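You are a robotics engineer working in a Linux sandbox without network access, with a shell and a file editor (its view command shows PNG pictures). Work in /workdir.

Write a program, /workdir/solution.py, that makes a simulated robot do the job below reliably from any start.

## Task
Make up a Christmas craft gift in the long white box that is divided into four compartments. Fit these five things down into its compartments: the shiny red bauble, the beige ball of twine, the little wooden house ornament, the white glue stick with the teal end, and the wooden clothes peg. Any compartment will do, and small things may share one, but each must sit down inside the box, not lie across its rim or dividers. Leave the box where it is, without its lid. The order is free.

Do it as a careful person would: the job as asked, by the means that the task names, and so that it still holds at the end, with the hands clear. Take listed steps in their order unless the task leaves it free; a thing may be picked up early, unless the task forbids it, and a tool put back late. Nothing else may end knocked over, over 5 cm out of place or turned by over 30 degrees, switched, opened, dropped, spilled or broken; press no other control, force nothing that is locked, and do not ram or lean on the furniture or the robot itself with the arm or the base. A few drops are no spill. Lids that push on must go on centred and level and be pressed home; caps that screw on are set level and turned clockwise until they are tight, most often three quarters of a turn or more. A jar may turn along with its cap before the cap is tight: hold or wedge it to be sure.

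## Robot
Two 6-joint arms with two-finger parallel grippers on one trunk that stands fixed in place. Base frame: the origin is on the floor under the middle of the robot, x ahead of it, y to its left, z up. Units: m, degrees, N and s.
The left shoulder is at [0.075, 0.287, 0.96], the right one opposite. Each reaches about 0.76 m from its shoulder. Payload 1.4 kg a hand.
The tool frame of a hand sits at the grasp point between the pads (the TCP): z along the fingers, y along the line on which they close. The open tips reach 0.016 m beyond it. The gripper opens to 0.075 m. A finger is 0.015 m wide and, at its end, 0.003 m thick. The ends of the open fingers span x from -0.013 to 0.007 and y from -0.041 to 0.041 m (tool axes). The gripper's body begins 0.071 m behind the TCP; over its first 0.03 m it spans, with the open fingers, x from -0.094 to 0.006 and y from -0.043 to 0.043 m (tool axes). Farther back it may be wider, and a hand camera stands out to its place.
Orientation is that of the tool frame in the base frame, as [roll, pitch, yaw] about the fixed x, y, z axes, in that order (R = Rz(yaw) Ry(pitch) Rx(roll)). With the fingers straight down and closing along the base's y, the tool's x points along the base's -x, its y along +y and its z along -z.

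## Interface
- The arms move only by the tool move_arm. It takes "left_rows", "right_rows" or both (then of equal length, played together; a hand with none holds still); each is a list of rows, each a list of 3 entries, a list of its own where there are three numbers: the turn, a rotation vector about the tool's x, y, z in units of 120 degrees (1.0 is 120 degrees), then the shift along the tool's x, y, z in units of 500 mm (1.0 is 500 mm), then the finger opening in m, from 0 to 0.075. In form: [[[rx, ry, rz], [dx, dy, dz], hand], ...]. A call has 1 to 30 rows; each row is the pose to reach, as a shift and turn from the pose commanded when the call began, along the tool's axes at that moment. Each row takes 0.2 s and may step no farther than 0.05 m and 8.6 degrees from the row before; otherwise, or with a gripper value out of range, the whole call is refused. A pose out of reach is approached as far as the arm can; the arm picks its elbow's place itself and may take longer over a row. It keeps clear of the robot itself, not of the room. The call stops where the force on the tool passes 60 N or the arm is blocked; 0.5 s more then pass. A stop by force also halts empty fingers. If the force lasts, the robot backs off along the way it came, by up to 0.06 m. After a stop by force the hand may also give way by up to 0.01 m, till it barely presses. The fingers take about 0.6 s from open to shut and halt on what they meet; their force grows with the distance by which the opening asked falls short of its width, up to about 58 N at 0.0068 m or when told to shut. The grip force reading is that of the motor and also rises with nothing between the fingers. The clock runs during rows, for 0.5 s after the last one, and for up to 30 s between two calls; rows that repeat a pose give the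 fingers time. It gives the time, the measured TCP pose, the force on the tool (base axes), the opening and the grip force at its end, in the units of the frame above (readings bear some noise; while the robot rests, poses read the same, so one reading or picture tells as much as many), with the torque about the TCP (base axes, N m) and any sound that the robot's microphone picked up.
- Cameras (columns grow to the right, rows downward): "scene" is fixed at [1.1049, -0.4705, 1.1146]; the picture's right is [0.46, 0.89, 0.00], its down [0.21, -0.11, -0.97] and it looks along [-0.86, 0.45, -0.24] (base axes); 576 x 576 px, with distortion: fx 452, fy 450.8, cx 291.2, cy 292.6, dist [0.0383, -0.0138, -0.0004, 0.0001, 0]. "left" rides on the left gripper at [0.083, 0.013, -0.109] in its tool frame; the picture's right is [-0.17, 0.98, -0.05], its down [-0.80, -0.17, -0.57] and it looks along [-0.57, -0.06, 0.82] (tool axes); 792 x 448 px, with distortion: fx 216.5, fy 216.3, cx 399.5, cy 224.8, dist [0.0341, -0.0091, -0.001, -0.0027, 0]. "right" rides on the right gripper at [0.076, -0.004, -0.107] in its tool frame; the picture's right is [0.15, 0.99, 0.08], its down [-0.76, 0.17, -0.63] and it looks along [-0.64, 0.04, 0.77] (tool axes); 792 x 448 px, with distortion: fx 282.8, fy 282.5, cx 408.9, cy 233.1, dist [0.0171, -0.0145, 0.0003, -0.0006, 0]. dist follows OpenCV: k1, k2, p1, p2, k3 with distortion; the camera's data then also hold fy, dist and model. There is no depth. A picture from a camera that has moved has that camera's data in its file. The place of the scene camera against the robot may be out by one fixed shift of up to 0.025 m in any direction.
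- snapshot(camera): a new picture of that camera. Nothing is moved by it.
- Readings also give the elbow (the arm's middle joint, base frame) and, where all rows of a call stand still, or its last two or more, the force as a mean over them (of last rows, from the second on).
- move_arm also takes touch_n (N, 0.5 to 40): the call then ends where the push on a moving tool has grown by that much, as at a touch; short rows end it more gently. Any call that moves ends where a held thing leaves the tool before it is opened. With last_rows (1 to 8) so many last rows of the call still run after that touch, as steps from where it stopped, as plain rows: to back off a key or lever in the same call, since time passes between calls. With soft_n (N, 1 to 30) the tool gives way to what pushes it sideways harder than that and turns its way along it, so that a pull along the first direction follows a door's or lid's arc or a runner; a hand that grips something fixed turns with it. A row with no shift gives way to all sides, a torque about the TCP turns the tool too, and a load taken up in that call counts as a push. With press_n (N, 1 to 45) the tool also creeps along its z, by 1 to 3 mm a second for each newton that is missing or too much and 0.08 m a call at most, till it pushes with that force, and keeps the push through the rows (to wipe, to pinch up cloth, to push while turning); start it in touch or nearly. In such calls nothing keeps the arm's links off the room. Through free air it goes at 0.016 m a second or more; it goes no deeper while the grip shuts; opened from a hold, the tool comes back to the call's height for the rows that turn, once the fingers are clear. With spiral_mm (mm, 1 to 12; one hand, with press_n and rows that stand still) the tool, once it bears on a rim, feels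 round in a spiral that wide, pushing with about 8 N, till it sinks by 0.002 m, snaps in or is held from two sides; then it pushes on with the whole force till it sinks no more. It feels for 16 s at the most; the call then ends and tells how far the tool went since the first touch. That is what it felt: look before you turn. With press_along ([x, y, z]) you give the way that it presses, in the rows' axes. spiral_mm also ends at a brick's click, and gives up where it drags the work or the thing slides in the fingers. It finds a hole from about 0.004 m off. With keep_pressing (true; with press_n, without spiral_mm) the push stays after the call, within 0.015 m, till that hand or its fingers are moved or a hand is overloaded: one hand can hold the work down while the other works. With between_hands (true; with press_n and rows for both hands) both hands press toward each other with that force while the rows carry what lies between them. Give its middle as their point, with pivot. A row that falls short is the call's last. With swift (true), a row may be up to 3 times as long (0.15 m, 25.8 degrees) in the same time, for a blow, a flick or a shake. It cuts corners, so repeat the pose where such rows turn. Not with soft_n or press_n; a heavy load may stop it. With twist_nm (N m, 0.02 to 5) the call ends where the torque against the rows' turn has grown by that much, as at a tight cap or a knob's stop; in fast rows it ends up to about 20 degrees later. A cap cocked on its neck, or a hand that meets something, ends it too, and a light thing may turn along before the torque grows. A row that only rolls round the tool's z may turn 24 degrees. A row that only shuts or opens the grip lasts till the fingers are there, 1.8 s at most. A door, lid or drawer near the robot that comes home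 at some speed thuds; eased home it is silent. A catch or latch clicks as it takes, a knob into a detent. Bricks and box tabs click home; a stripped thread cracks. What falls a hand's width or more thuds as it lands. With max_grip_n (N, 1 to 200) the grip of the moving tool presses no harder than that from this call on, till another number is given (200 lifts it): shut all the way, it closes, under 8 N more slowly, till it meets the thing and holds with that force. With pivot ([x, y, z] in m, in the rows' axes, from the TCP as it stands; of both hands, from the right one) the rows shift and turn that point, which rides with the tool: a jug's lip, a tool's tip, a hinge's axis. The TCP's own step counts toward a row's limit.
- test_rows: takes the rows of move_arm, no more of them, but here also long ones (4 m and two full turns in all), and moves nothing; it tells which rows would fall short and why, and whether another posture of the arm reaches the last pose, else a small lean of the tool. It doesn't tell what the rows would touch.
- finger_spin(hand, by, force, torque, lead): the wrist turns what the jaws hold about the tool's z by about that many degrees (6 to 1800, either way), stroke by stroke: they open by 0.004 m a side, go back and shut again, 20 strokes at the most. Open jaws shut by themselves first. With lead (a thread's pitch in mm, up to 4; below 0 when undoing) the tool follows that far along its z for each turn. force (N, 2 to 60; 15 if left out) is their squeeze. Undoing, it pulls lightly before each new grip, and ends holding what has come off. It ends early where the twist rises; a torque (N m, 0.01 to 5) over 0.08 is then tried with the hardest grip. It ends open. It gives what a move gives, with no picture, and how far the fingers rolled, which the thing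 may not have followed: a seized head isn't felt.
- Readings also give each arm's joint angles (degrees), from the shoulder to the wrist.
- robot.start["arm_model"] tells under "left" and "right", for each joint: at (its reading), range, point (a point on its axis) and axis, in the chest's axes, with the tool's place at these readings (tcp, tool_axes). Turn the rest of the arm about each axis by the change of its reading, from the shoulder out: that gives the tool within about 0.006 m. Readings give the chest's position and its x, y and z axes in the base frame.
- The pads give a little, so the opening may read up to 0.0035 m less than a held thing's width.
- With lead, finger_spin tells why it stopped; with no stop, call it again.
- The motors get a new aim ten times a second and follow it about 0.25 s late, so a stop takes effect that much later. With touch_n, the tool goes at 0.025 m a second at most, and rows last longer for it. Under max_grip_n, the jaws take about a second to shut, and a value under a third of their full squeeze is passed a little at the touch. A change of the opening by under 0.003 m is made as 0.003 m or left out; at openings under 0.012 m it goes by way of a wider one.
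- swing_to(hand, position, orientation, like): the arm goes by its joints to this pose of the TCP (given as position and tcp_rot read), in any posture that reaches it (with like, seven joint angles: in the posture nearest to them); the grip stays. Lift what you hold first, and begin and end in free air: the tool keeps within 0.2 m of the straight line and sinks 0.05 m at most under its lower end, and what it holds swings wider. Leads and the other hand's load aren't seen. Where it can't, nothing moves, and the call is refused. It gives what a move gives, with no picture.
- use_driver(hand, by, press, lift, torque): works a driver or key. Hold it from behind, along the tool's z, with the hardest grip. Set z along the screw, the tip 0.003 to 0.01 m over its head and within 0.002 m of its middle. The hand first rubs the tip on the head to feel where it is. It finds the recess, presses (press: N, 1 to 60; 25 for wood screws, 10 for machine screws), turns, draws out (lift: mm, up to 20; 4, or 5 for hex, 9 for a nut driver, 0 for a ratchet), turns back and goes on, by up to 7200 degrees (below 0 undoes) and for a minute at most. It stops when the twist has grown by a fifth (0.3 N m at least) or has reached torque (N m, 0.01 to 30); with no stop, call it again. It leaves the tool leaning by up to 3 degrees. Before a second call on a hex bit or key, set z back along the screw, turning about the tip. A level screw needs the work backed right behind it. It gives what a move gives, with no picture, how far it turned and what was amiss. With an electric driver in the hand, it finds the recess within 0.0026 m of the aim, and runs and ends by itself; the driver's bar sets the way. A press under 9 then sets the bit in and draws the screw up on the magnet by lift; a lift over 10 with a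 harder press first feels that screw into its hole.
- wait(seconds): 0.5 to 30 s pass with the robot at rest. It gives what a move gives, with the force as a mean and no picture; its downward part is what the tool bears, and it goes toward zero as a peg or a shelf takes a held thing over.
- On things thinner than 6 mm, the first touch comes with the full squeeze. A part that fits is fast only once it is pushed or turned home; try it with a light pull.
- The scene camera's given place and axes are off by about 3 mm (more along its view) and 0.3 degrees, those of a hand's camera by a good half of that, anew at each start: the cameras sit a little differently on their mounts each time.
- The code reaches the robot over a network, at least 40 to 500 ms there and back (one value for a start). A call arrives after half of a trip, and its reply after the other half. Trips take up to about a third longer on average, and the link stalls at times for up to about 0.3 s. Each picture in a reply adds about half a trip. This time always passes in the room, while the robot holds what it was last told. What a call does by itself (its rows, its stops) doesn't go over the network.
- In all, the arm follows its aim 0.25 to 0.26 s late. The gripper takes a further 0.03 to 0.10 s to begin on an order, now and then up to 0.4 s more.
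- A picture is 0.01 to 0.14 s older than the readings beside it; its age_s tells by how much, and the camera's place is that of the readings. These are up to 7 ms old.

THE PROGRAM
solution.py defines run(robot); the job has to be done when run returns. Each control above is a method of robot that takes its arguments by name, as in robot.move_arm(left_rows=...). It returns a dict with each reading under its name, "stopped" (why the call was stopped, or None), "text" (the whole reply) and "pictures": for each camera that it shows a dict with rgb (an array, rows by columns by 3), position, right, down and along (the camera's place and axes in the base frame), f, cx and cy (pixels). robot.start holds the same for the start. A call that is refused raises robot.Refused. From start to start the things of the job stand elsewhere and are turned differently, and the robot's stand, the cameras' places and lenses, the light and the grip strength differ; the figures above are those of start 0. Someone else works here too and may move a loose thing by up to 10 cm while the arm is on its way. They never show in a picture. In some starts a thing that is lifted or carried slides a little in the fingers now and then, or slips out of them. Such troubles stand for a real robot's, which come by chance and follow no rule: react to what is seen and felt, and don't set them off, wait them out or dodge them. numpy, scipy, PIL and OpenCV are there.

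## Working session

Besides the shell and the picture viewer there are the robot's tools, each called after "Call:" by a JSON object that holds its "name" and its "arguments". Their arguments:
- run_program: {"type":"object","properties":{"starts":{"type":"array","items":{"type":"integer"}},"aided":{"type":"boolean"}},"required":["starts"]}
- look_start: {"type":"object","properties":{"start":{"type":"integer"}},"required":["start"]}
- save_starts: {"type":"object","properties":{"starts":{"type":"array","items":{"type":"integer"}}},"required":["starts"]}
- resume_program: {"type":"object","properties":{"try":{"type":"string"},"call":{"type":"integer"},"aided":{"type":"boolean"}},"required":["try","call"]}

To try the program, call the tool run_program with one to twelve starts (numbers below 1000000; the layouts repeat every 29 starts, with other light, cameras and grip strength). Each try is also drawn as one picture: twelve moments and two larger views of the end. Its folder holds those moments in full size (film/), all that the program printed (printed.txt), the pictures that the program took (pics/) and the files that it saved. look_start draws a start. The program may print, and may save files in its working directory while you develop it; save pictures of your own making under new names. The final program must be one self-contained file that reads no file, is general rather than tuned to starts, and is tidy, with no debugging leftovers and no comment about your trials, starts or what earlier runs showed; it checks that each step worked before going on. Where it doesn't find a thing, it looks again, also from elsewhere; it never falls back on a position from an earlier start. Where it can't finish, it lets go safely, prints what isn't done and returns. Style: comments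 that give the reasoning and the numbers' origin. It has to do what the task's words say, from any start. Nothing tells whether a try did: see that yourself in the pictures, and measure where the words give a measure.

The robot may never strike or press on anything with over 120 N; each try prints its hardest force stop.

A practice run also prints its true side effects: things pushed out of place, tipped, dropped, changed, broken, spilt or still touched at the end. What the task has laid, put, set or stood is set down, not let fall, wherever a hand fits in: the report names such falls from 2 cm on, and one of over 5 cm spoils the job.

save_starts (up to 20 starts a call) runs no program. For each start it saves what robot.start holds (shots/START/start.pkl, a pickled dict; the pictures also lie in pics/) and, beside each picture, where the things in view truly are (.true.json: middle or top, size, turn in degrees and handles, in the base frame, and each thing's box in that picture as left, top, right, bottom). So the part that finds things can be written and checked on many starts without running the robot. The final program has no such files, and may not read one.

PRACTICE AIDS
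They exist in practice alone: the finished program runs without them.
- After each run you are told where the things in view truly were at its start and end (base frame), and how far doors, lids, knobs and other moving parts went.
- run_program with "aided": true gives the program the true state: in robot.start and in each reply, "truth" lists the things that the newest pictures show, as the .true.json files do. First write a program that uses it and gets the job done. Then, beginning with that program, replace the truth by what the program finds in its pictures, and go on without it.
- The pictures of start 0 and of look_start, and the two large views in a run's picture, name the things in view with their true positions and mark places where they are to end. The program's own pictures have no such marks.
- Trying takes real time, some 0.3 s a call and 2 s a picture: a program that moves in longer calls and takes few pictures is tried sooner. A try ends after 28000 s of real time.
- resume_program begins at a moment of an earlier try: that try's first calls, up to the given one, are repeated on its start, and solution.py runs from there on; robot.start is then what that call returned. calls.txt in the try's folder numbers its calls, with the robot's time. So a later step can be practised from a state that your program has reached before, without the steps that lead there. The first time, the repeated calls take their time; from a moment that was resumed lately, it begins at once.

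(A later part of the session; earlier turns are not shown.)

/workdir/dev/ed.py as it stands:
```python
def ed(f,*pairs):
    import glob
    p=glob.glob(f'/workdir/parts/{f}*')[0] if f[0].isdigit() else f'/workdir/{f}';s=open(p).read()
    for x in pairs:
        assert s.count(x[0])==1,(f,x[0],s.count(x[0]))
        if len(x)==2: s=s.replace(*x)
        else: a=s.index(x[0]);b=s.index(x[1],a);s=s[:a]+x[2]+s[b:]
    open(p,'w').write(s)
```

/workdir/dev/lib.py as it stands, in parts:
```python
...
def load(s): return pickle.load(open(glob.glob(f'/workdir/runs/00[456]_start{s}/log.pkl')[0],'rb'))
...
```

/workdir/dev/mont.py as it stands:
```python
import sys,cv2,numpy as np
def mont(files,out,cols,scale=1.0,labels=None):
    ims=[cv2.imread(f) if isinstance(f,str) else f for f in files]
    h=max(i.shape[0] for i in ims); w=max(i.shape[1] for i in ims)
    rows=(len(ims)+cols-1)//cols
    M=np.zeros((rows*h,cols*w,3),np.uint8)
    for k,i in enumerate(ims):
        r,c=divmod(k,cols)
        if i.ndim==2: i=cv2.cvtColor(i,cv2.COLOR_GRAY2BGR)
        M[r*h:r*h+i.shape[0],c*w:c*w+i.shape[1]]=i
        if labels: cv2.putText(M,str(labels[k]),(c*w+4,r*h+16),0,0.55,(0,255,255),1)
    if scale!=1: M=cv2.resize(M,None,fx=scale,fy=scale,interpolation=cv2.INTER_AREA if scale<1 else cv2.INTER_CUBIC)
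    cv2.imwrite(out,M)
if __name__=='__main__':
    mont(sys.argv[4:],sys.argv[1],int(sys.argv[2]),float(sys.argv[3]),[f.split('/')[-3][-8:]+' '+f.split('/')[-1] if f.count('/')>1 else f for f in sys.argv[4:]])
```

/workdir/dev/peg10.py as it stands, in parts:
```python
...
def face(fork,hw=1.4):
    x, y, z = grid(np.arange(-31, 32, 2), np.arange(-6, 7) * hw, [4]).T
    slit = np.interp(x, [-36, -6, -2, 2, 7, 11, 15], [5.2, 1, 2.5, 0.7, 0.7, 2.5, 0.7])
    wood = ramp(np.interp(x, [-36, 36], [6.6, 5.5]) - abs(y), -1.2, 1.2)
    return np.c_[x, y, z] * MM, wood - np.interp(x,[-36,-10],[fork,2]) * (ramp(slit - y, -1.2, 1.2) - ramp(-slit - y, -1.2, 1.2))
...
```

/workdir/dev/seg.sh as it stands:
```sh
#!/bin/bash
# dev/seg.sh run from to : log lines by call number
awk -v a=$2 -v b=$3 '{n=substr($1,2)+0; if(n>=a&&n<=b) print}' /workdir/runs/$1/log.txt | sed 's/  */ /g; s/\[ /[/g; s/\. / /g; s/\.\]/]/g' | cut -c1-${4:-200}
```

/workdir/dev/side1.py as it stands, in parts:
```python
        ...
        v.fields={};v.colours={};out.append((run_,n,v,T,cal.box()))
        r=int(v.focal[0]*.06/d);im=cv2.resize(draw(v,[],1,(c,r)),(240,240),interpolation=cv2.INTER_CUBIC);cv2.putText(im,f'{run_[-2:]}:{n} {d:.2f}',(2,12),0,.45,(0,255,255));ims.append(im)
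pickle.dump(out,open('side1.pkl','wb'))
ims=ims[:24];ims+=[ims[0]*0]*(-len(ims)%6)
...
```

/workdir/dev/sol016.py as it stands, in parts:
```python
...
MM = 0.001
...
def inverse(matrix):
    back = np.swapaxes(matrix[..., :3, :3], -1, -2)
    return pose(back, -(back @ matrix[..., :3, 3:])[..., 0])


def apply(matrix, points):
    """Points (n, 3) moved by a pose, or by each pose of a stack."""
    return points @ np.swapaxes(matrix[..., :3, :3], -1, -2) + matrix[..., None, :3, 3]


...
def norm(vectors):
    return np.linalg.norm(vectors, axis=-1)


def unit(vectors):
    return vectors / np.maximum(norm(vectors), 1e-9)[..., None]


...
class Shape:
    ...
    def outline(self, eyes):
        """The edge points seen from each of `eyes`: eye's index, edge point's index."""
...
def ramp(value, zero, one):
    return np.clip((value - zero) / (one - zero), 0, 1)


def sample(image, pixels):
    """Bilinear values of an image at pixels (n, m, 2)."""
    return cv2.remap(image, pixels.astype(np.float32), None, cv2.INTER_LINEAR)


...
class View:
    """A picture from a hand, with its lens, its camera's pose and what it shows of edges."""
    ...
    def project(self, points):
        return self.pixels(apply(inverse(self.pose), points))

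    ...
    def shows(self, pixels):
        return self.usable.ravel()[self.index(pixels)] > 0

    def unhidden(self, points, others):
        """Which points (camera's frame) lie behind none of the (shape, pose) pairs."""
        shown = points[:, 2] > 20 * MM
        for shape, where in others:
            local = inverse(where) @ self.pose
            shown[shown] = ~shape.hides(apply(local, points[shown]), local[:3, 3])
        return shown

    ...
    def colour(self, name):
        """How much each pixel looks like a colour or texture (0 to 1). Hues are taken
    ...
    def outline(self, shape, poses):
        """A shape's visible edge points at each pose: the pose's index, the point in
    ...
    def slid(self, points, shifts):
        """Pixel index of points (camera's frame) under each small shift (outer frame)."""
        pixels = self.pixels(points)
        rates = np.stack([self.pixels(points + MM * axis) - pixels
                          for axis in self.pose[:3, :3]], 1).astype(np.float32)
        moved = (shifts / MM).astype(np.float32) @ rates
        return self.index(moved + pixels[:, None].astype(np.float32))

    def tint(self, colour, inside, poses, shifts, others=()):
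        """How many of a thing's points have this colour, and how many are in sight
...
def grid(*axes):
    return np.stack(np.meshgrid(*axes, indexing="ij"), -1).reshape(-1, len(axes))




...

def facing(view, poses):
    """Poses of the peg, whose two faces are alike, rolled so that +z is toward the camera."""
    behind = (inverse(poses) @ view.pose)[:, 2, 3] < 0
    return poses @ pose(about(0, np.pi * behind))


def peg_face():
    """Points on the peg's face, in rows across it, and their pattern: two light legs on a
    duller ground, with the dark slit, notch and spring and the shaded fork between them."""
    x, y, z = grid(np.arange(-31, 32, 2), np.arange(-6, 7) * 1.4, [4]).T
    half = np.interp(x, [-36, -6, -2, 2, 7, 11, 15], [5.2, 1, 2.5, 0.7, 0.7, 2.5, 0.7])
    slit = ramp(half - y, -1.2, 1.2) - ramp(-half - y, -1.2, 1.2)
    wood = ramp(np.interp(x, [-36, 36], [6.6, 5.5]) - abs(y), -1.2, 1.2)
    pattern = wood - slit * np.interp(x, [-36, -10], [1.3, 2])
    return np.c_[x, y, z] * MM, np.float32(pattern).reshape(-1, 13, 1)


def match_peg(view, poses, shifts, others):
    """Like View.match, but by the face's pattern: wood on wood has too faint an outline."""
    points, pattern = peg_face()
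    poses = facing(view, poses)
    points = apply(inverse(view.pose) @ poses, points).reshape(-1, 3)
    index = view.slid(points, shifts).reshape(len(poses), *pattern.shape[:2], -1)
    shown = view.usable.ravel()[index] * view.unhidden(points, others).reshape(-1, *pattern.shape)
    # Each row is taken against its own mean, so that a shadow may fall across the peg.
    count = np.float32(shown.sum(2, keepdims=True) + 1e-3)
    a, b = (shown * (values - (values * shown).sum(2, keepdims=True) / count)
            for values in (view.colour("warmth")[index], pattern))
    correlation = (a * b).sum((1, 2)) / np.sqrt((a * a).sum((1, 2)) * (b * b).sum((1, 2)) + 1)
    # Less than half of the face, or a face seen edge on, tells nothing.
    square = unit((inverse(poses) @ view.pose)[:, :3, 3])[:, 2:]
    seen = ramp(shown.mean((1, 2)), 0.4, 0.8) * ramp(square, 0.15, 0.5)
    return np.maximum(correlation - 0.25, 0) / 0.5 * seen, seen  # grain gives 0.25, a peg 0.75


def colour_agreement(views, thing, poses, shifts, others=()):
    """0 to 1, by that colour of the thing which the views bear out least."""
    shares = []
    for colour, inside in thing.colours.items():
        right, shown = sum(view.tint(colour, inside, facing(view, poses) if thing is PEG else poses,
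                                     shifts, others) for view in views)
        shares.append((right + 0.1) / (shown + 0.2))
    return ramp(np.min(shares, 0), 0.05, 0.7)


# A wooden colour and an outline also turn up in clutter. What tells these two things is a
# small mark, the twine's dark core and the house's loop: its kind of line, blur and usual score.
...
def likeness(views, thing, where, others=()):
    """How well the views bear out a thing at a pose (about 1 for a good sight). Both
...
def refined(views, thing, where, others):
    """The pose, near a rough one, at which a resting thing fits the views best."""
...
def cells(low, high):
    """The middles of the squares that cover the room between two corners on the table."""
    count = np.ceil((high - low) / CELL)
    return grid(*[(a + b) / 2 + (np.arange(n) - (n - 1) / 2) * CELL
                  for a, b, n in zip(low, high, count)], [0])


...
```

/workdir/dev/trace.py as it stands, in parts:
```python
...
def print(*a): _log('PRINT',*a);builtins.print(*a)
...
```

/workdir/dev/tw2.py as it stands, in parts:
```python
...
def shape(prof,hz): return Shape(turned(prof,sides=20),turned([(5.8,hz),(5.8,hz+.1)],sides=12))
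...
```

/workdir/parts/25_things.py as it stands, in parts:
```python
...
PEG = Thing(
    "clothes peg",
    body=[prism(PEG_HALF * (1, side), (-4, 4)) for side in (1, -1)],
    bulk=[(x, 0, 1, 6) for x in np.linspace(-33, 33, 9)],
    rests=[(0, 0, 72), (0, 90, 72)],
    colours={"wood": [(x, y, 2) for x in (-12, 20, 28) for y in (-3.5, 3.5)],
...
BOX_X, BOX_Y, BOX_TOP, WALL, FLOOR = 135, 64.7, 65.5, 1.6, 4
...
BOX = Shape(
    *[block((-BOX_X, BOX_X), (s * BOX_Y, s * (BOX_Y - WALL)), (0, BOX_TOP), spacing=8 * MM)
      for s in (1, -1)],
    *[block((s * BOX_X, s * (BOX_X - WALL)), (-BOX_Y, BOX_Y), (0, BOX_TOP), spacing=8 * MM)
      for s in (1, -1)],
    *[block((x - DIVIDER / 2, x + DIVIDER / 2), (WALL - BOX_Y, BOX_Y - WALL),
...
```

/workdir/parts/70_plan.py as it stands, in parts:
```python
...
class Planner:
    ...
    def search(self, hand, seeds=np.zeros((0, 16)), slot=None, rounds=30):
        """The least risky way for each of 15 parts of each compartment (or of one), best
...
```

View /tmp/m.png

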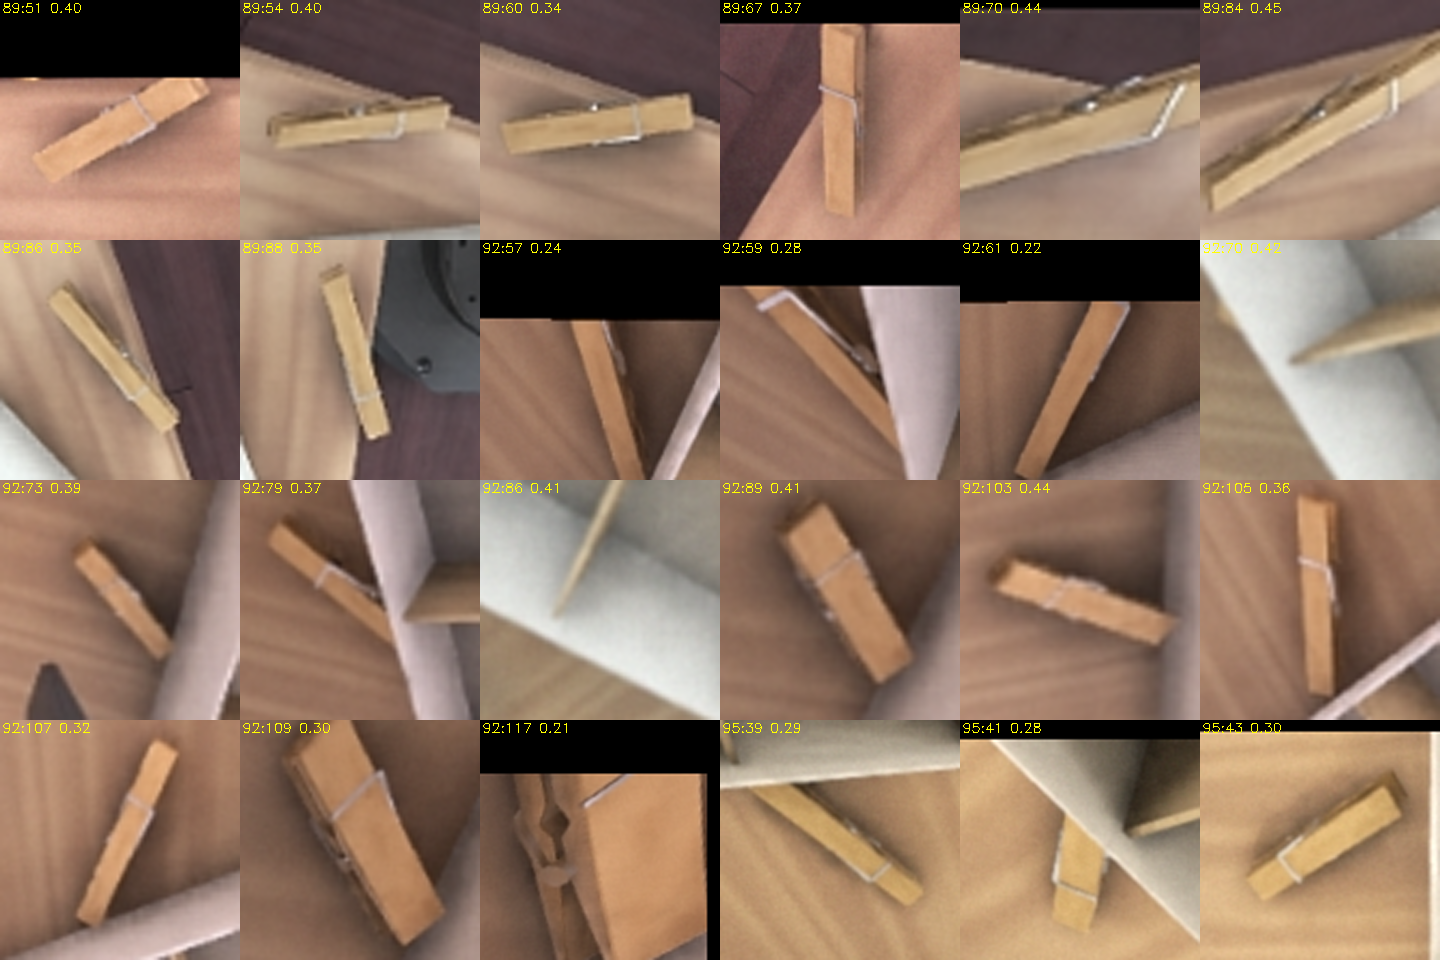

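```bash
cd /workdir/dev && cat > side2.py <<'E'
from lib import *
D=pickle.load(open('side1.pkl','rb'));ims=[]
for run_,n,v,T,B in D:
    g=grid(np.arange(-16,16,.33),np.arange(-50,50,.33));P=np.c_[g[:,1],0*g[:,0]+6,g[:,0]]*MM
    px=v.project(apply(T,P)).reshape(97,-1,2)
    a=sample(np.ascontiguousarray(v.rgb[...,::-1]),px);w=sample(v.colour('warmth').reshape(448,792).astype(np.float32),px)
    w=np.uint8(np.clip((w-np.median(w))*3+128,0,255));im=np.hstack([a,cv2.cvtColor(w,cv2.COLOR_GRAY2BGR)]);cv2.putText(im,f'{run_[-2:]}:{n}',(2,12),0,.45,(0,255,255))
    if v.shows(px).mean()>.8: ims.append(cv2.resize(im,None,fx=.75,fy=.75))
ims+=[ims[0]*0]*(-len(ims)%3)
cv2.imwrite('/tmp/m.png',np.vstack([np.hstack(ims[i:i+3]) for i in range(0,len(ims),3)]))
E
python side2.py
```

```text
(no output)
```

View /tmp/m.png

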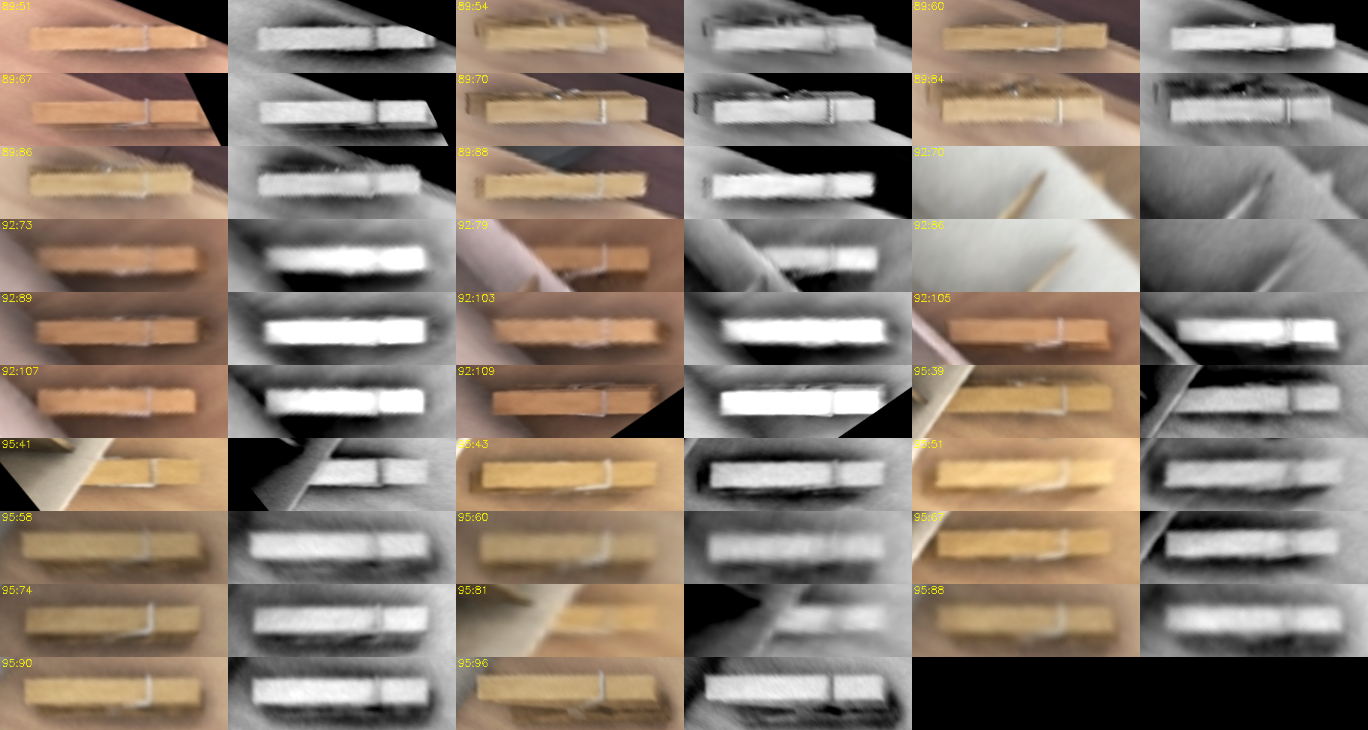

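```bash
cd /workdir/dev && cp -r ../parts v020 && python - <<'E'
from ed import ed
ed('40',('def facing(view, poses):','def colour_agreement','''def peg_face():
    """Points on the peg's face, in rows across it, and their pattern: two light legs on a
    duller ground, with the dark slit, notch and spring and the shaded fork between them."""
    x, y, z = grid(np.arange(-31, 32, 2), np.arange(-6, 7) * 1.4, [4]).T
    half = np.interp(x, [-36, -6, -2, 2, 7, 11, 15], [5.2, 1, 2.5, 0.7, 0.7, 2.5, 0.7])
    slit = ramp(half - y, -1.2, 1.2) - ramp(-half - y, -1.2, 1.2)
    wood = ramp(np.interp(x, [-36, 36], [6.6, 5.5]) - abs(y), -1.2, 1.2)
    return np.c_[x, y, z], wood - slit * np.interp(x, [-36, -10], [1.3, 2])


def peg_back():
    """The like for the back of a leg, a plain light bar: its sides, then each of its ends."""
    row = np.arange(-6, 7) * 1.4
    patches = [grid(np.arange(-30, 31, 4), [6], row)]
    patches += [grid([-3, 0, 3], [6], end + row)[:, ::-1] for end in (-36, 36)]
    return [(points, ramp(5 - abs(points[:, 2]), -1.2, 1.2) * ramp(36 - abs(points[:, 0]), -3, 3))
            for points in patches]


PEG_FACE, PEG_BACK = [peg_face()], peg_back()


def shows_back(thing, poses):
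    return thing is PEG and poses[0, 2, 1] > 0.7


def correlate(view, points, pattern, poses, shifts, others):
    """A pattern's correlation with the picture, and its share in sight (poses x shifts)."""
    pattern = np.float32(pattern).reshape(-1, 13, 1)
    points = apply(inverse(view.pose) @ poses, points * MM).reshape(-1, 3)
    index = view.slid(points, shifts).reshape(len(poses), *pattern.shape[:2], -1)
    shown = view.usable.ravel()[index] * view.unhidden(points, others).reshape(-1, *pattern.shape)
    # Each row is taken against its own mean, so that a shadow may fall across the peg.
    count = np.float32(shown.sum(2, keepdims=True) + 1e-3)
    a, b = (shown * (values - (values * shown).sum(2, keepdims=True) / count)
            for values in (view.colour("warmth")[index], pattern))
    power = (a * a + GRAIN ** 2 * shown).sum((1, 2)) * (b * b).sum((1, 2))
    return (a * b).sum((1, 2)) / np.sqrt(power + 1), shown.mean((1, 2))

GRAIN=0

def match_peg(view, poses, shifts, others):
    """Like View.match, but by the upper face's pattern: wood on wood has too faint an outline."""
    back = shows_back(PEG, poses)
    correlation, shown = np.stack([correlate(view, *patch, poses, shifts, others)
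                                   for patch in (PEG_BACK if back else PEG_FACE)], 1)
    # Less than half of the face, or a face seen edge on, tells nothing.
    seen = ramp(shown, 0.4, 0.8) * ramp(unit((view.pose - poses)[:, :3, 3])[:, 2:], 0.15, 0.5)
    return (np.maximum(correlation - 0.25, 0) / 0.5 * seen).min(0), seen.min(0)  # grain gives 0.25, a peg 0.75


'''),
('''        right, shown = sum(view.tint(colour, inside, facing(view, poses) if thing is PEG else poses,
                                     shifts, others) for view in views)
        shares.append((right + 0.1) / (shown + 0.2))''','''        if colour == "wood" or not shows_back(thing, poses):
            right, shown = sum(view.tint(colour, inside, poses, shifts, others) for view in views)
            shares.append((right + 0.1) / (shown + 0.2))'''))
E
cat > side3.py <<'E'
from lib import *
import lib
D=pickle.load(open('side1.pkl','rb'))
sh=grid(*[np.arange(-3,4)*MM]*2,[0])
def det(v,T,o):
    out=[]
    for g in 0,4:
        lib.GRAIN=g
        c=np.array([correlate(v,*p,T[None],sh,o) for p in PEG_BACK]);j=c[:,0,0].sum(0).argmax();out+=[c[:,0,0,j]]
    lib.GRAIN=0
    return out+[c[:,1,0,j]]
for run_,n,v,T,B in D[::2]:
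    o=[(BOX,B)];t=time.time()
    ps=search([v],PEG,cells(T[:2,3]-.2,T[:2,3]+.2),PEG.rests[1],B,FLOOR,o);ps=[refined([v],PEG,p,o) for p in ps]
    tr=[p for p in ps if norm((p-T)[:2,3])<.008];fa=sorted([p for p in ps if norm((p-T)[:2,3])>=.008],key=lambda p:-likeness([v],PEG,p,o))
    print(run_[-2:],n,'true',*det(v,T,o),'%.2f'%likeness([v],PEG,T,o),len(tr),'| false',*det(v,fa[0],o),'%.2f'%likeness([v],PEG,fa[0],o),((fa[0]-T)[:2,3]/MM).round(),'%.0fs'%(time.time()-t))
E
python side3.py
```

```text
89 51 true [0.91 0.93 0.91] [0.9  0.78 0.93] [0.93 1.   0.41] 1.05 4 | false [0.61 0.53 0.73] [0.55 0.31 0.32] [0.97 1.   1.  ] 0.64 [ 8. 96.] 1s
89 60 true [0.92 0.94 0.91] [0.91 0.86 0.91] [1. 1. 1.] 1.20 6 | false [0.53 0.9  0.57] [0.52 0.65 0.53] [1. 1. 1.] 0.51 [ 6. 86.] 1s
89 70 true [0.88 0.9  0.96] [0.86 0.87 0.95] [1. 1. 1.] 1.13 5 | false [0.58 0.91 0.68] [0.57 0.57 0.31] [1. 1. 1.] 0.61 [ 9. 79.] 1s
89 86 true [0.9  0.91 0.87] [0.88 0.83 0.86] [1. 1. 1.] 1.13 4 | false [0.62 0.84 0.91] [0.56 0.81 0.65] [1. 1. 1.] 0.70 [-178.   47.] 2s
92 57 true [0.95 0.97 0.  ] [0.94 0.95 0.  ] [0.61 0.9  0.  ] 0.00 0 | false [0.39 0.76 0.95] [0.2  0.39 0.54] [1. 1. 1.] 0.32 [-40. 211.] 1s
92 61 true [0.97 0.95 0.  ] [0.97 0.94 0.  ] [0.65 0.9  0.  ] 0.00 0 | false [0.52 0.65 0.88] [0.5  0.58 0.51] [0.98 1.   1.  ] 0.51 [-117.   82.] 1s
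92 73 true [0.92 0.91 0.94] [0.91 0.88 0.92] [1.  0.9 1. ] 1.20 5 | false [0.57 0.85 0.86] [0.61 0.24 0.38] [1. 1. 1.] 0.71 [-132.   37.] 2s
92 86 true [0. 0. 0.] [0. 0. 0.] [0.   0.05 0.05] 0.00 0 | false [0.62 0.88 0.97] [0.56 0.84 0.96] [1. 1. 1.] 0.58 [-184. -146.] 2s
92 103 true [0.95 0.9  0.98] [0.95 0.89 0.97] [1.  0.9 1. ] 1.22 5 | false [0.61 0.65 0.79] [0.53 0.2  0.52] [1. 1. 1.] 0.66 [-136.   -4.] 1s
92 107 true [0.96 0.9  0.76] [0.95 0.89 0.75] [1.  0.9 1. ] 1.07 4 | false [0.47 0.62 0.75] [0.52 0.12 0.5 ] [1. 1. 1.] 0.53 [-200.   -1.] 1s
92 117 true [0.97 0.95 0.  ] [0.96 0.94 0.  ] [0.54 0.9  0.  ] 0.00 0 | false [0.7  0.8  0.89] [0.4  0.21 0.83] [1. 1. 1.] 0.81 [147.  -9.] 1s
95 41 true [0.92 0.   0.97] [0.91 0.   0.84] [0.68 0.   1.  ] 0.00 0 | false [0.7  0.71 0.79] [0.65 0.27 0.81] [1.   1.   0.72] 0.95 [ 12. -25.] 1s
95 51 true [0.91 0.88 0.95] [0.91 0.94 0.64] [0.99 1.   1.  ] 1.15 4 | false [-0.03  0.51  0.41] [-0.03  0.14  0.4 ] [0.7  1.   0.13] 0.00 [134.  11.] 2s
95 60 true [0.91 0.84 0.92] [0.88 0.82 0.73] [1. 1. 1.] 1.07 1 | false [0.56 0.52 0.61] [0.55 0.43 0.11] [1. 1. 1.] 0.49 [-194.  -11.] 2s
95 72 true [0.97 0.   0.9 ] [0.96 0.   0.87] [0.63 0.   1.  ] 0.00 2 | false [0.69 0.7  0.74] [0.31 0.26 0.28] [0.94 1.   1.  ] 0.80 [186. 112.] 1s
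95 81 true [0.9  0.   0.97] [0.87 0.   0.82] [0.6 0.  1. ] 0.00 0 | false [0.52 0.61 0.56] [0.46 0.3  0.48] [1.   1.   0.92] 0.36 [  82. -112.] 2s
95 88 true [0.94 0.92 0.95] [0.92 0.9  0.88] [1. 1. 1.] 1.22 4 | false [0.31 0.88 0.62] [0.33 0.91 0.25] [1. 1. 1.] 0.23 [  67. -188.] 2sTraceback (most recent call last):
  File "/workdir/dev/side3.py", line 16, in <module>
    print(run_[-2:],n,'true',*det(v,T,o),'%.2f'%likeness([v],PEG,T,o),len(tr),'| false',*det(v,fa[0],o),'%.2f'%likeness([v],PEG,fa[0],o),((fa[0]-T)[:2,3]/MM).round(),'%.0fs'%(time.time()-t))
                                                                                               ~~^^^
IndexError: list index out of range
```

```bash
cd /workdir/dev && python - <<'E'
from ed import ed
ed('40',('def peg_back():','def colour_agreement','''def peg_back():
    """The same for the back of a leg, a plain light bar; some rows run over its ends."""
    row = np.arange(-6, 7) * 1.4
    ends = [grid(np.linspace(-3, 3, 5), [6], end + row)[:, ::-1] for end in (-36, 36)]
    x, y, z = np.vstack([grid(np.arange(-30, 31, 3), [6], row), *ends]).T
    return np.c_[x, y, z], ramp(5 - abs(z), -1.2, 1.2) * ramp(36 - abs(x), -3, 3)


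def shows_back(thing, poses):
    return thing is PEG and poses[0, 2, 1] > 0.7


def match_peg(view, poses, shifts, others):
    """Like View.match, but by the pattern on top: wood on wood has too faint an outline."""
    back = shows_back(PEG, poses)
    points, pattern = peg_back() if back else peg_face()
    # What the table's grain correlates with, what a peg does, and the grey levels that
    # count for nothing: streaks of grain come much nearer to the plain back than to the face.
    grain, peg, faint = (0.5, 0.85, 4) if back else (0.25, 0.75, 0)
    pattern = np.float32(pattern).reshape(-1, 13, 1)
    points = apply(inverse(view.pose) @ poses, points * MM).reshape(-1, 3)
    index = view.slid(points, shifts).reshape(len(poses), *pattern.shape[:2], -1)
    shown = view.usable.ravel()[index] * view.unhidden(points, others).reshape(-1, *pattern.shape)
    # Each row is taken against its own mean, so that a shadow may fall across the peg.
    count = np.float32(shown.sum(2, keepdims=True) + 1e-3)
    a, b = (shown * (values - (values * shown).sum(2, keepdims=True) / count)
            for values in (view.colour("warmth")[index], pattern))
    power = (a * a + faint ** 2 * shown).sum((1, 2)) * (b * b).sum((1, 2))
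    correlation = (a * b).sum((1, 2)) / np.sqrt(power + 1)
    # Less than half of the pattern, or one seen edge on, tells nothing.
    square = unit((view.pose - poses)[:, :3, 3])[:, 2:]
    seen = ramp(shown.mean((1, 2)), 0.4, 0.8) * ramp(square, 0.15, 0.5)
    return np.maximum(correlation - grain, 0) / (peg - grain) * seen, seen


'''))
E
cat > side3.py <<'E'
from lib import *
D=pickle.load(open('side1.pkl','rb'))
for run_,n,v,T,B in D:
    o=[(BOX,B)];t=time.time()
    ps=search([v],PEG,cells(T[:2,3]-.3,T[:2,3]+.3),PEG.rests[1],B,FLOOR,o);ps=[refined([v],PEG,p,o) for p in ps];ps.sort(key=lambda p:-likeness([v],PEG,p,o))
    tr=[p for p in ps if norm((p-T)[:2,3])<.012];fa=[p for p in ps if norm((p-T)[:2,3])>=.012]
    f=lambda l:('%.2f'%likeness([v],PEG,l[0],o),((l[0]-T)[:2,3]/MM).round()) if l else ''
    print(run_[-2:],n,'%.2f'%likeness([v],PEG,T,o),*f(tr),'| false',*f(fa));v.fields={};v.colours={}
E
python side3.py
```

```text
89 51 0.93 0.96 [0. 2.] | false 0.23 [  7. -23.]
89 54 0.86 0.88 [ 1. -2.] | false 0.00 [ 98. 142.]
89 60 0.94 0.98 [0. 2.] | false 0.00 [242. 161.]
89 67 0.88 0.90 [1. 3.] | false 0.69 [-4. 22.]
89 70 0.90 0.90 [ 1. -2.] | false 0.00 [ 305. -154.]
89 84 0.97 | false 0.12 [-32. 133.]
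89 86 0.90 0.91 [ 1. -1.] | false 0.31 [-178.   48.]
89 88 0.91 0.93 [ 2. -1.] | false 0.29 [ 180. -161.]
92 57 0.83 0.88 [-4. -2.] | false 0.00 [240.  72.]
92 59 0.00 | false 0.00 [174. 209.]
92 61 0.99 1.06 [-2. -1.] | false 0.07 [106. 112.]
92 70 0.00 | false 0.00 [110. 104.]
92 73 1.03 1.06 [-3. -2.] | false 0.11 [-130.   50.]
92 79 0.98 | false 0.00 [-63. 152.]
92 86 0.00 | false 0.00 [ 164. -104.]
92 89 1.19 1.20 [-2. -1.] | false 0.00 [ 308. -250.]
92 103 1.13 1.12 [-3. -2.] | false 0.06 [ 110. -167.]
92 105 1.07 1.10 [-2. -1.] | false 0.15 [-258.  107.]
92 107 1.08 | false 0.37 [-262.  150.]
92 109 1.19 1.20 [-2. -2.] | false 0.00 [ 104. -166.]
92 117 0.70 | false 0.30 [ 114. -155.]
95 39 0.96 0.96 [ 2. -1.] | false 0.28 [  97. -136.]
95 41 0.85 | false 0.42 [ 11. -23.]
95 43 1.04 1.06 [-1.  2.] | false 0.46 [  7. -17.]
95 51 0.93 0.95 [0. 2.] | false 0.00 [134.  10.]
95 58 1.06 1.09 [0. 1.] | false 0.00 [ 281. -152.]
95 60 0.91 0.92 [-1.  2.] | false 0.10 [-130.  126.]
95 67 0.98 1.03 [0. 2.] | false 0.39 [163. 299.]
95 72 1.01 0.93 [ 2. -2.] | false 0.08 [-4. 24.]
95 74 1.06 1.07 [-0.  1.] | false 0.00 [-63. 138.]
95 81 0.67 | false 0.60 [-306.  234.]
95 86 0.70 | false 0.00 [-104.  242.]
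95 88 1.05 1.05 [0. 1.] | false 0.32 [ 10. 144.]
95 90 1.08 1.11 [0. 2.] | false 0.00 [ 284. -155.]
95 96 0.96 0.99 [1. 1.] | false 0.00 [278. 265.]
```

```bash
cd /workdir && grep -H "ODD" runs/01[4-9]*/log.txt runs/020*/log.txt | grep -v "heard" | sed 's/runs.//; s/.log.txt//' | cut -c1-330 | awk '{k=$1; sub(/:.*/,"",k); if (c[k]++<4) print}'
```

```text
014_start8:[92 175s] ODD {'stopped': 'stopped in row 3 (right hand): the held thing left the tool; the commanded pose is now the measured one', 'stopped in row 3 (right hand)': 'the held thing left the tool; the commanded pose is now the measured one'}
020_start89:[302 685s] ODD {'right hand out of reach, approached as far as the arm can': 'row 2 (row 2: joint 4, 6 at its end (1 is at the shoulder); short by 0.004 m and 4.0 degrees)'}
020_start89:[303 686s] ODD {'right hand out of reach, approached as far as the arm can': 'row 1 (row 1: joint 4, 6 at its end (1 is at the shoulder); short by 0.008 m and 3.0 degrees)'}
020_start89:[304 688s] ODD {'right hand out of reach, approached as far as the arm can': 'row 2 (row 2: joint 4, 6 at its end (1 is at the shoulder); short by 0.01 m and 5.0 degrees)'}
020_start89:[305 689s] ODD {'right hand out of reach, approached as far as the arm can': 'row 2 (row 2: joint 4, 6 at its end (1 is at the shoulder); short by 0.013 m and 4.0 degrees)'}
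```

```bash
cd /workdir && dev/seg.sh 020_start89 292 325 230; python - <<'E'
import pickle
rec=pickle.load(open('/workdir/runs/020_start89/rec.pkl','rb'))
for n in range(300,308):
    r=rec[n]
    print(n,{k:v for k,v in r.items() if k.startswith('right') and 'force' not in k and 'torque' not in k and 'elbow' not in k})
E
```

```text
[292 667s] mv r at [28 -25.4 68 ] err [2.1 0.1 7.7] F [8.8, 8.3, 0.0] gap 54.0 trim [0.2 -1 1.9] j3 32
[293 668s] mv r at [28 -25.5 67.6] err [2.1 0 7.3] F [10.7, 8.6, 1.0] gap 54.0 trim [-0.6 -1.2 -2.7] j3 33
[294 669s] mv r at [28.5 -25.6 67.9] err [0.5 -0.2 3.4] F [6.6, 5.9, 1.8] gap 54.0 trim [2.3 -0.3 3.9] j3 31
[294 669s] lower () miss [-2.6 -0.2 -27.6]
[295 672s] mv r at [30.2 -25.3 143.9] err [1.7 0.3 1.1] F [9.3, 7.4, -0.1] gap 54.0 trim [2.3 -0.3 3.9] j3 27
[295 672s] PRINT The red bauble: it did not go down into its compartment.
[296 674s] grip 0.0 gap 54.0 16.3 at [30.2 -26.2 143.7]
[297 679s] mv r at [8.6 -115 213.1] err [1.9 0.2 4.1] F [5.9, 9.2, -0.8] gap 54.0 trim [2.3 -0.3 3.9] j3 39
[298 681s] mv r at [17.5 -112.3 202 ] err [-0.3 -1.9 7.9] F [4.0, 5.9, 0.4] gap 54.0 trim [2.3 -0.3 3.9] j3 37
[299 682s] mv r at [22.7 -109.5 176.1] err [-4.3 -3.8 0.9] F [3.9, 5.4, -2.3] gap 54.0 trim [1.6 -0.2 0.6] j3 31
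[300 683s] mv r at [28.6 -106.9 171.5] err [-7.6 -5.8 15.1] F [2.0, 1.1, -0.7] gap 54.0 trim [1 -0.3 4.1] j3 26
[301 684s] mv r at [34.8 -103.6 148.2] err [-10.5 -7.1 10.8] F [0.5, 0.4, 0.9] gap 54.0 trim [0.8 -0.2 1.4] j3 27
[302 685s] ODD {'right hand out of reach, approached as far as the arm can': 'row 2 (row 2: joint 4, 6 at its end (1 is at the shoulder); short by 0.004 m and 4.0 degrees)'}
[302 685s] mv r at [23.9 -108.2 138.3] err [-30.6 -16.4 19.8] F [1.8, 1.5, -0.5] gap 54.0 trim [0.9 0 2.6] j3 24
[303 686s] ODD {'right hand out of reach, approached as far as the arm can': 'row 1 (row 1: joint 4, 6 at its end (1 is at the shoulder); short by 0.008 m and 3.0 degrees)'}
[303 686s] mv r at [18 -111.2 124.2] err [-45.7 -23.9 24.7] F [2.6, 4.2, -1.1] gap 54.0 trim [-0.3 -1.3 2.8] j3 31
[304 688s] ODD {'right hand out of reach, approached as far as the arm can': 'row 2 (row 2: joint 4, 6 at its end (1 is at the shoulder); short by 0.01 m and 5.0 degrees)'}
[304 688s] mv r at [15.8 -112 123.3] err [-57.1 -29.4 42.7] F [-0.8, 0.2, 1.0] gap 54.0 trim [-0.5 -1.4 2.7] j3 32
[305 689s] ODD {'right hand out of reach, approached as far as the arm can': 'row 2 (row 2: joint 4, 6 at its end (1 is at the shoulder); short by 0.013 m and 4.0 degrees)'}
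[305 689s] mv r at [15.9 -112.4 122.9] err [-57 -29.8 42.3] F [-2.9, -2.6, 2.5] gap 54.0 trim [-1.4 -2.1 -5.3] j3 28
[306 691s] ODD {'right hand out of reach, approached as far as the arm can': 'row 1 (row 1: joint 4, 6 at its end (1 is at the shoulder); short by 0.007 m and 1.0 degrees)'}
[306 691s] mv r at [16 -112.3 123.3] err [-56.9 -29.7 42.6] F [0.1, 0.4, 2.5] gap 54.0 trim [-2.5 -2.5 -8 ] j3 31
[307 692s] mv r at [15.8 -113.7 124.3] err [-0.2 -1.4 4 ] F [-5.6, -4.5, 3.8] gap 54.0 trim [2.3 -0.3 3.9] j3 30
[307 692s] lower (0.022,) miss [-2.9 -0.1 -14.2]
[308 694s] ODD {'right hand out of reach, approached as far as the arm can': 'row 2 (row 2: joint 4, 6 at its end (1 is at the shoulder); short by 0.012 m and 4.0 degrees)'}
[308 694s] mv r at [15.8 -114.1 123.4] err [-57.2 -31.5 42.8] F [-3.4, -2.0, 4.0] gap 54.0 trim [2.3 -0.3 3.9] j3 29
[309 695s] ODD {'right hand out of reach, approached as far as the arm can': 'row 1 (row 1: joint 4, 6 at its end (1 is at the shoulder); short by 0.012 m and 4.0 degrees)'}
[309 695s] mv r at [15.5 -114.4 123.9] err [-57.5 -31.8 43.3] F [3.7, 5.5, 4.5] gap 54.0 trim [1.1 -0.1 3.9] j3 32
[310 696s] ODD {'right hand out of reach, approached as far as the arm can': 'row 1 (row 1: joint 4, 6 at its end (1 is at the shoulder); short by 0.013 m and 5.0 degrees)'}
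[310 696s] mv r at [14.8 -115 123.9] err [-58.2 -32.3 43.3] F [4.0, 5.9, 2.3] gap 54.0 trim [0.1 0.1 3.9] j3 31
[311 697s] mv r at [16.9 -113.9 123 ] err [-2.7 -1.6 7.9] F [0.6, 3.3, 4.6] gap 54.0 trim [-0.8 0.6 3.9] j3 28
[312 699s] mv r at [17.3 -113.6 119.7] err [-2.3 -1.3 4.6] F [-3.2, -1.8, 7.2] gap 54.0 trim [-0.5 1 0.5] j3 25
[313 700s] mv r at [19.2 -110.1 118.4] err [-5.2 -0.5 12.2] F [-4.3, -1.5, 8.2] gap 53.8 trim [-0.3 1.1 -1 ] j3 25
[314 702s] mv r at [20.1 -108.5 118.2] err [-4.4 1 12 ] F [-1.0, 4.2, 9.3] gap 53.8 trim [0.5 0.7 -5.6] j3 27
[315 703s] mv r at [20 -108.3 118.6] err [-4.5 1.3 12.4] F [1.2, 5.8, 8.0] gap 53.8 trim [1.1 -0.5 -8 ] j3 27
[316 704s] mv r at [19 -109.7 120.9] err [-1 -1.3 5.2] F [3.8, 5.4, 5.0] gap 54.0 trim [-0.8 0.6 3.9] j3 31
[316 704s] lower () miss [-13.2 -12 -64.1]
[317 706s] grip 65.3 gap 64.6 0.0 at [18.1 -109.4 121.9]
[318 708s] grip 61.3 gap 61.6 0.0 at [17.9 -109.4 121.4]
[319 710s] ODD {'right hand out of reach, approached as far as the arm can': "row 7 (row 7: the arm can't take that pose from this posture; short by 0.005 m and 5.0 degrees)"}
[319 710s] mv r at [30.8 -103.7 134 ] err [-27.4 -17.5 -32.4] F [-3.8, -2.5, 5.2] gap 61.4 trim [-0.8 0.6 3.9] j3 19
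[320 712s] mv r at [26.7 -106.9 196.4] err [-4.1 -3.2 -22.3] F [5.9, 6.6, -2.5] gap 61.6 trim [-0.8 0.6 3.9] j3 30
[321 714s] mv r at [22.2 -108.9 196.7] err [-4.4 -2 -18.4] F [6.2, 6.7, -3.4] gap 74.6 trim [-0.8 0.6 3.9] j3 31
[322 718s] mv r at [31.1 -88.4 161.1] err [-3.5 -2.6 -20.6] F [10.4, 6.1, 1.1] gap 74.6 trim [-0.8 0.6 3.9] j3 71
[323 718s] pic 323 right tilt 36 cant -33 lean 15
[323 718s] box in pic 323 True 0.54 seen 0.72 [574.4 -36.4 762.3] 16.4
[323 718s] find red bauble [323] (0.042, 0.75) -> 0.11 [-21.1 -118.2 111.7] rpy[-138 -38 158] ERR [61.5 32.8 107.2] 0s
[323 718s] find red bauble [323] (0.126, 0.75) -> 0.87 [-107.5 -122 24.1] rpy[3 20 -72] ERR [-1.3 1.4 -2.7] 2s
[323 718s] PLAN 5.6 R2 risk 3.3 pick tilt 14 cant 10 lean 9 sk[3 0] grasp [-5.3 0 1.8] place tilt 38 cant 3 lean 38 spot [34.3 19.7 44.7] rpy[34 29 -98] room 4 -1
[323 718s] PLAN 5.6 L0 risk 0.4 pick tilt 18 cant 0 lean 18 sk[0 -0] grasp [-5.7 0 0.5] place tilt 21 cant -10 lean 18 spot [-100.7 -8.7 36.4] rpy[-4 -10 -70] room 2 6
[323 718s] PLAN 5.6 L3 risk 1.9 pick tilt 53 cant -0 lean 53 sk[2 0] grasp [-1 0.4 21.2] place tilt 51 cant 5 lean 51 spot [110.1 10.1 37.1] rpy[5 2 -74] room 5 0
[324 732s] mv r at [-110.5 -161.5 138.2] err [-4.9 -1.7 -22.7] F [-9.6, -0.2, -2.5] gap 74.6 trim [-0.8 0.6 3.9] j3 50
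[325 732s] pic 325 right tilt 16 cant 5 lean 15
[325 732s] box in pic 325 True 0.52 seen 0.61 [574.8 -36.4 762.3] 16.3
[325 732s] find red bauble [325] (0.02, 0.45) -> 1.07 [-105.9 -119.2 23.8] rpy[19 16 -74] ERR [-0.2 3.5 -1.4] 2s
[325 732s] find red bauble [325] (0.02, 0.45) -> 1.07 [-106 -119.6 24 ] rpy[20 15 -74] ERR [-0.4 3 -1 ] 2s
[325 732s] revise 2s R2 risk 2.1 pick tilt 17 cant 13 lean 12 sk[0 0] grasp [-3.8 -0 6.7] place tilt 37 cant 6 lean 37 spot [37.9 15.5 39.2] rpy[45 26 -107] room 1 1
300 {'right_position': [0.599, -0.1345, 0.9363], 'right_tcp_rot': [111.0, -50.8, 15.8], 'right_finger_gap': 0.054, 'right_joint angles': [34.7, 77.9, 0.0, 26.5, 85.5, 166.7, -117.1], "right joints allow a turn about the tool's z of": [10.0, 0.0]}
301 {'right_position': [0.6036, -0.1291, 0.913], 'right_tcp_rot': [110.9, -53.9, 16.3], 'right_finger_gap': 0.054, 'right_joint angles': [34.9, 80.8, 0.0, 26.6, 79.5, 167.8, -117.1], "right joints allow a turn about the tool's z of": [0.0, 0.0]}
302 {'right_position': [0.5951, -0.137, 0.903], 'right_tcp_rot': [110.4, -45.4, 16.0], 'right_finger_gap': 0.054, 'right_joint angles': [34.7, 82.0, 0.0, 24.7, 88.2, 165.3, -117.3], 'right hand out of reach, approached as far as the arm can': 'row 2 (row 2: joint 4, 6 at its end (1 is at the shoulder); short by 0.004 m and 4.0 degrees)', "right joints allow a turn about the tool's z of": [10.0, 0.0]}
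303 {'right_position': [0.5903, -0.1409, 0.8888], 'right_tcp_rot': [108.8, -42.3, 17.3], 'right_finger_gap': 0.054, 'right_joint angles': [34.7, 80.3, 0.0, 31.3, 85.7, 165.5, -118.2], 'right hand out of reach, approached as far as the arm can': 'row 1 (row 1: joint 4, 6 at its end (1 is at the shoulder); short by 0.008 m and 3.0 degrees)', "right joints allow a turn about the tool's z of": [10.0, 0.0]}
304 {'right_position': [0.5885, -0.1423, 0.8879], 'right_tcp_rot': [109.4, -41.3, 16.7], 'right_finger_gap': 0.054, 'right_joint angles': [34.6, 80.1, 0.0, 31.7, 86.5, 164.8, -118.2], 'right hand out of reach, approached as far as the arm can': 'row 2 (row 2: joint 4, 6 at its end (1 is at the shoulder); short by 0.01 m and 5.0 degrees)', "right joints allow a turn about the tool's z of": [10.0, 0.0]}
305 {'right_position': [0.5887, -0.1426, 0.8875], 'right_tcp_rot': [109.2, -40.9, 16.6], 'right_finger_gap': 0.054, 'right_joint angles': [34.6, 81.7, 0.0, 28.6, 89.0, 164.8, -117.5], 'right hand out of reach, approached as far as the arm can': 'row 2 (row 2: joint 4, 6 at its end (1 is at the shoulder); short by 0.013 m and 4.0 degrees)', "right joints allow a turn about the tool's z of": [10.0, 0.0]}
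306 {'right_position': [0.5887, -0.1423, 0.8878], 'right_tcp_rot': [108.2, -41.1, 17.7], 'right_finger_gap': 0.054, 'right_joint angles': [34.6, 80.9, 0.0, 30.6, 87.6, 165.6, -117.8], 'right hand out of reach, approached as far as the arm can': 'row 1 (row 1: joint 4, 6 at its end (1 is at the shoulder); short by 0.007 m and 1.0 degrees)', "right joints allow a turn about the tool's z of": [10.0, 0.0]}
307 {'right_position': [0.589, -0.1442, 0.8888], 'right_tcp_rot': [108.2, -41.6, 17.3], 'right_finger_gap': 0.054, 'right_joint angles': [34.4, 81.3, 0.0, 29.7, 88.4, 165.7, -116.9], "right joints allow a turn about the tool's z of": [10.0, 0.0]}
```

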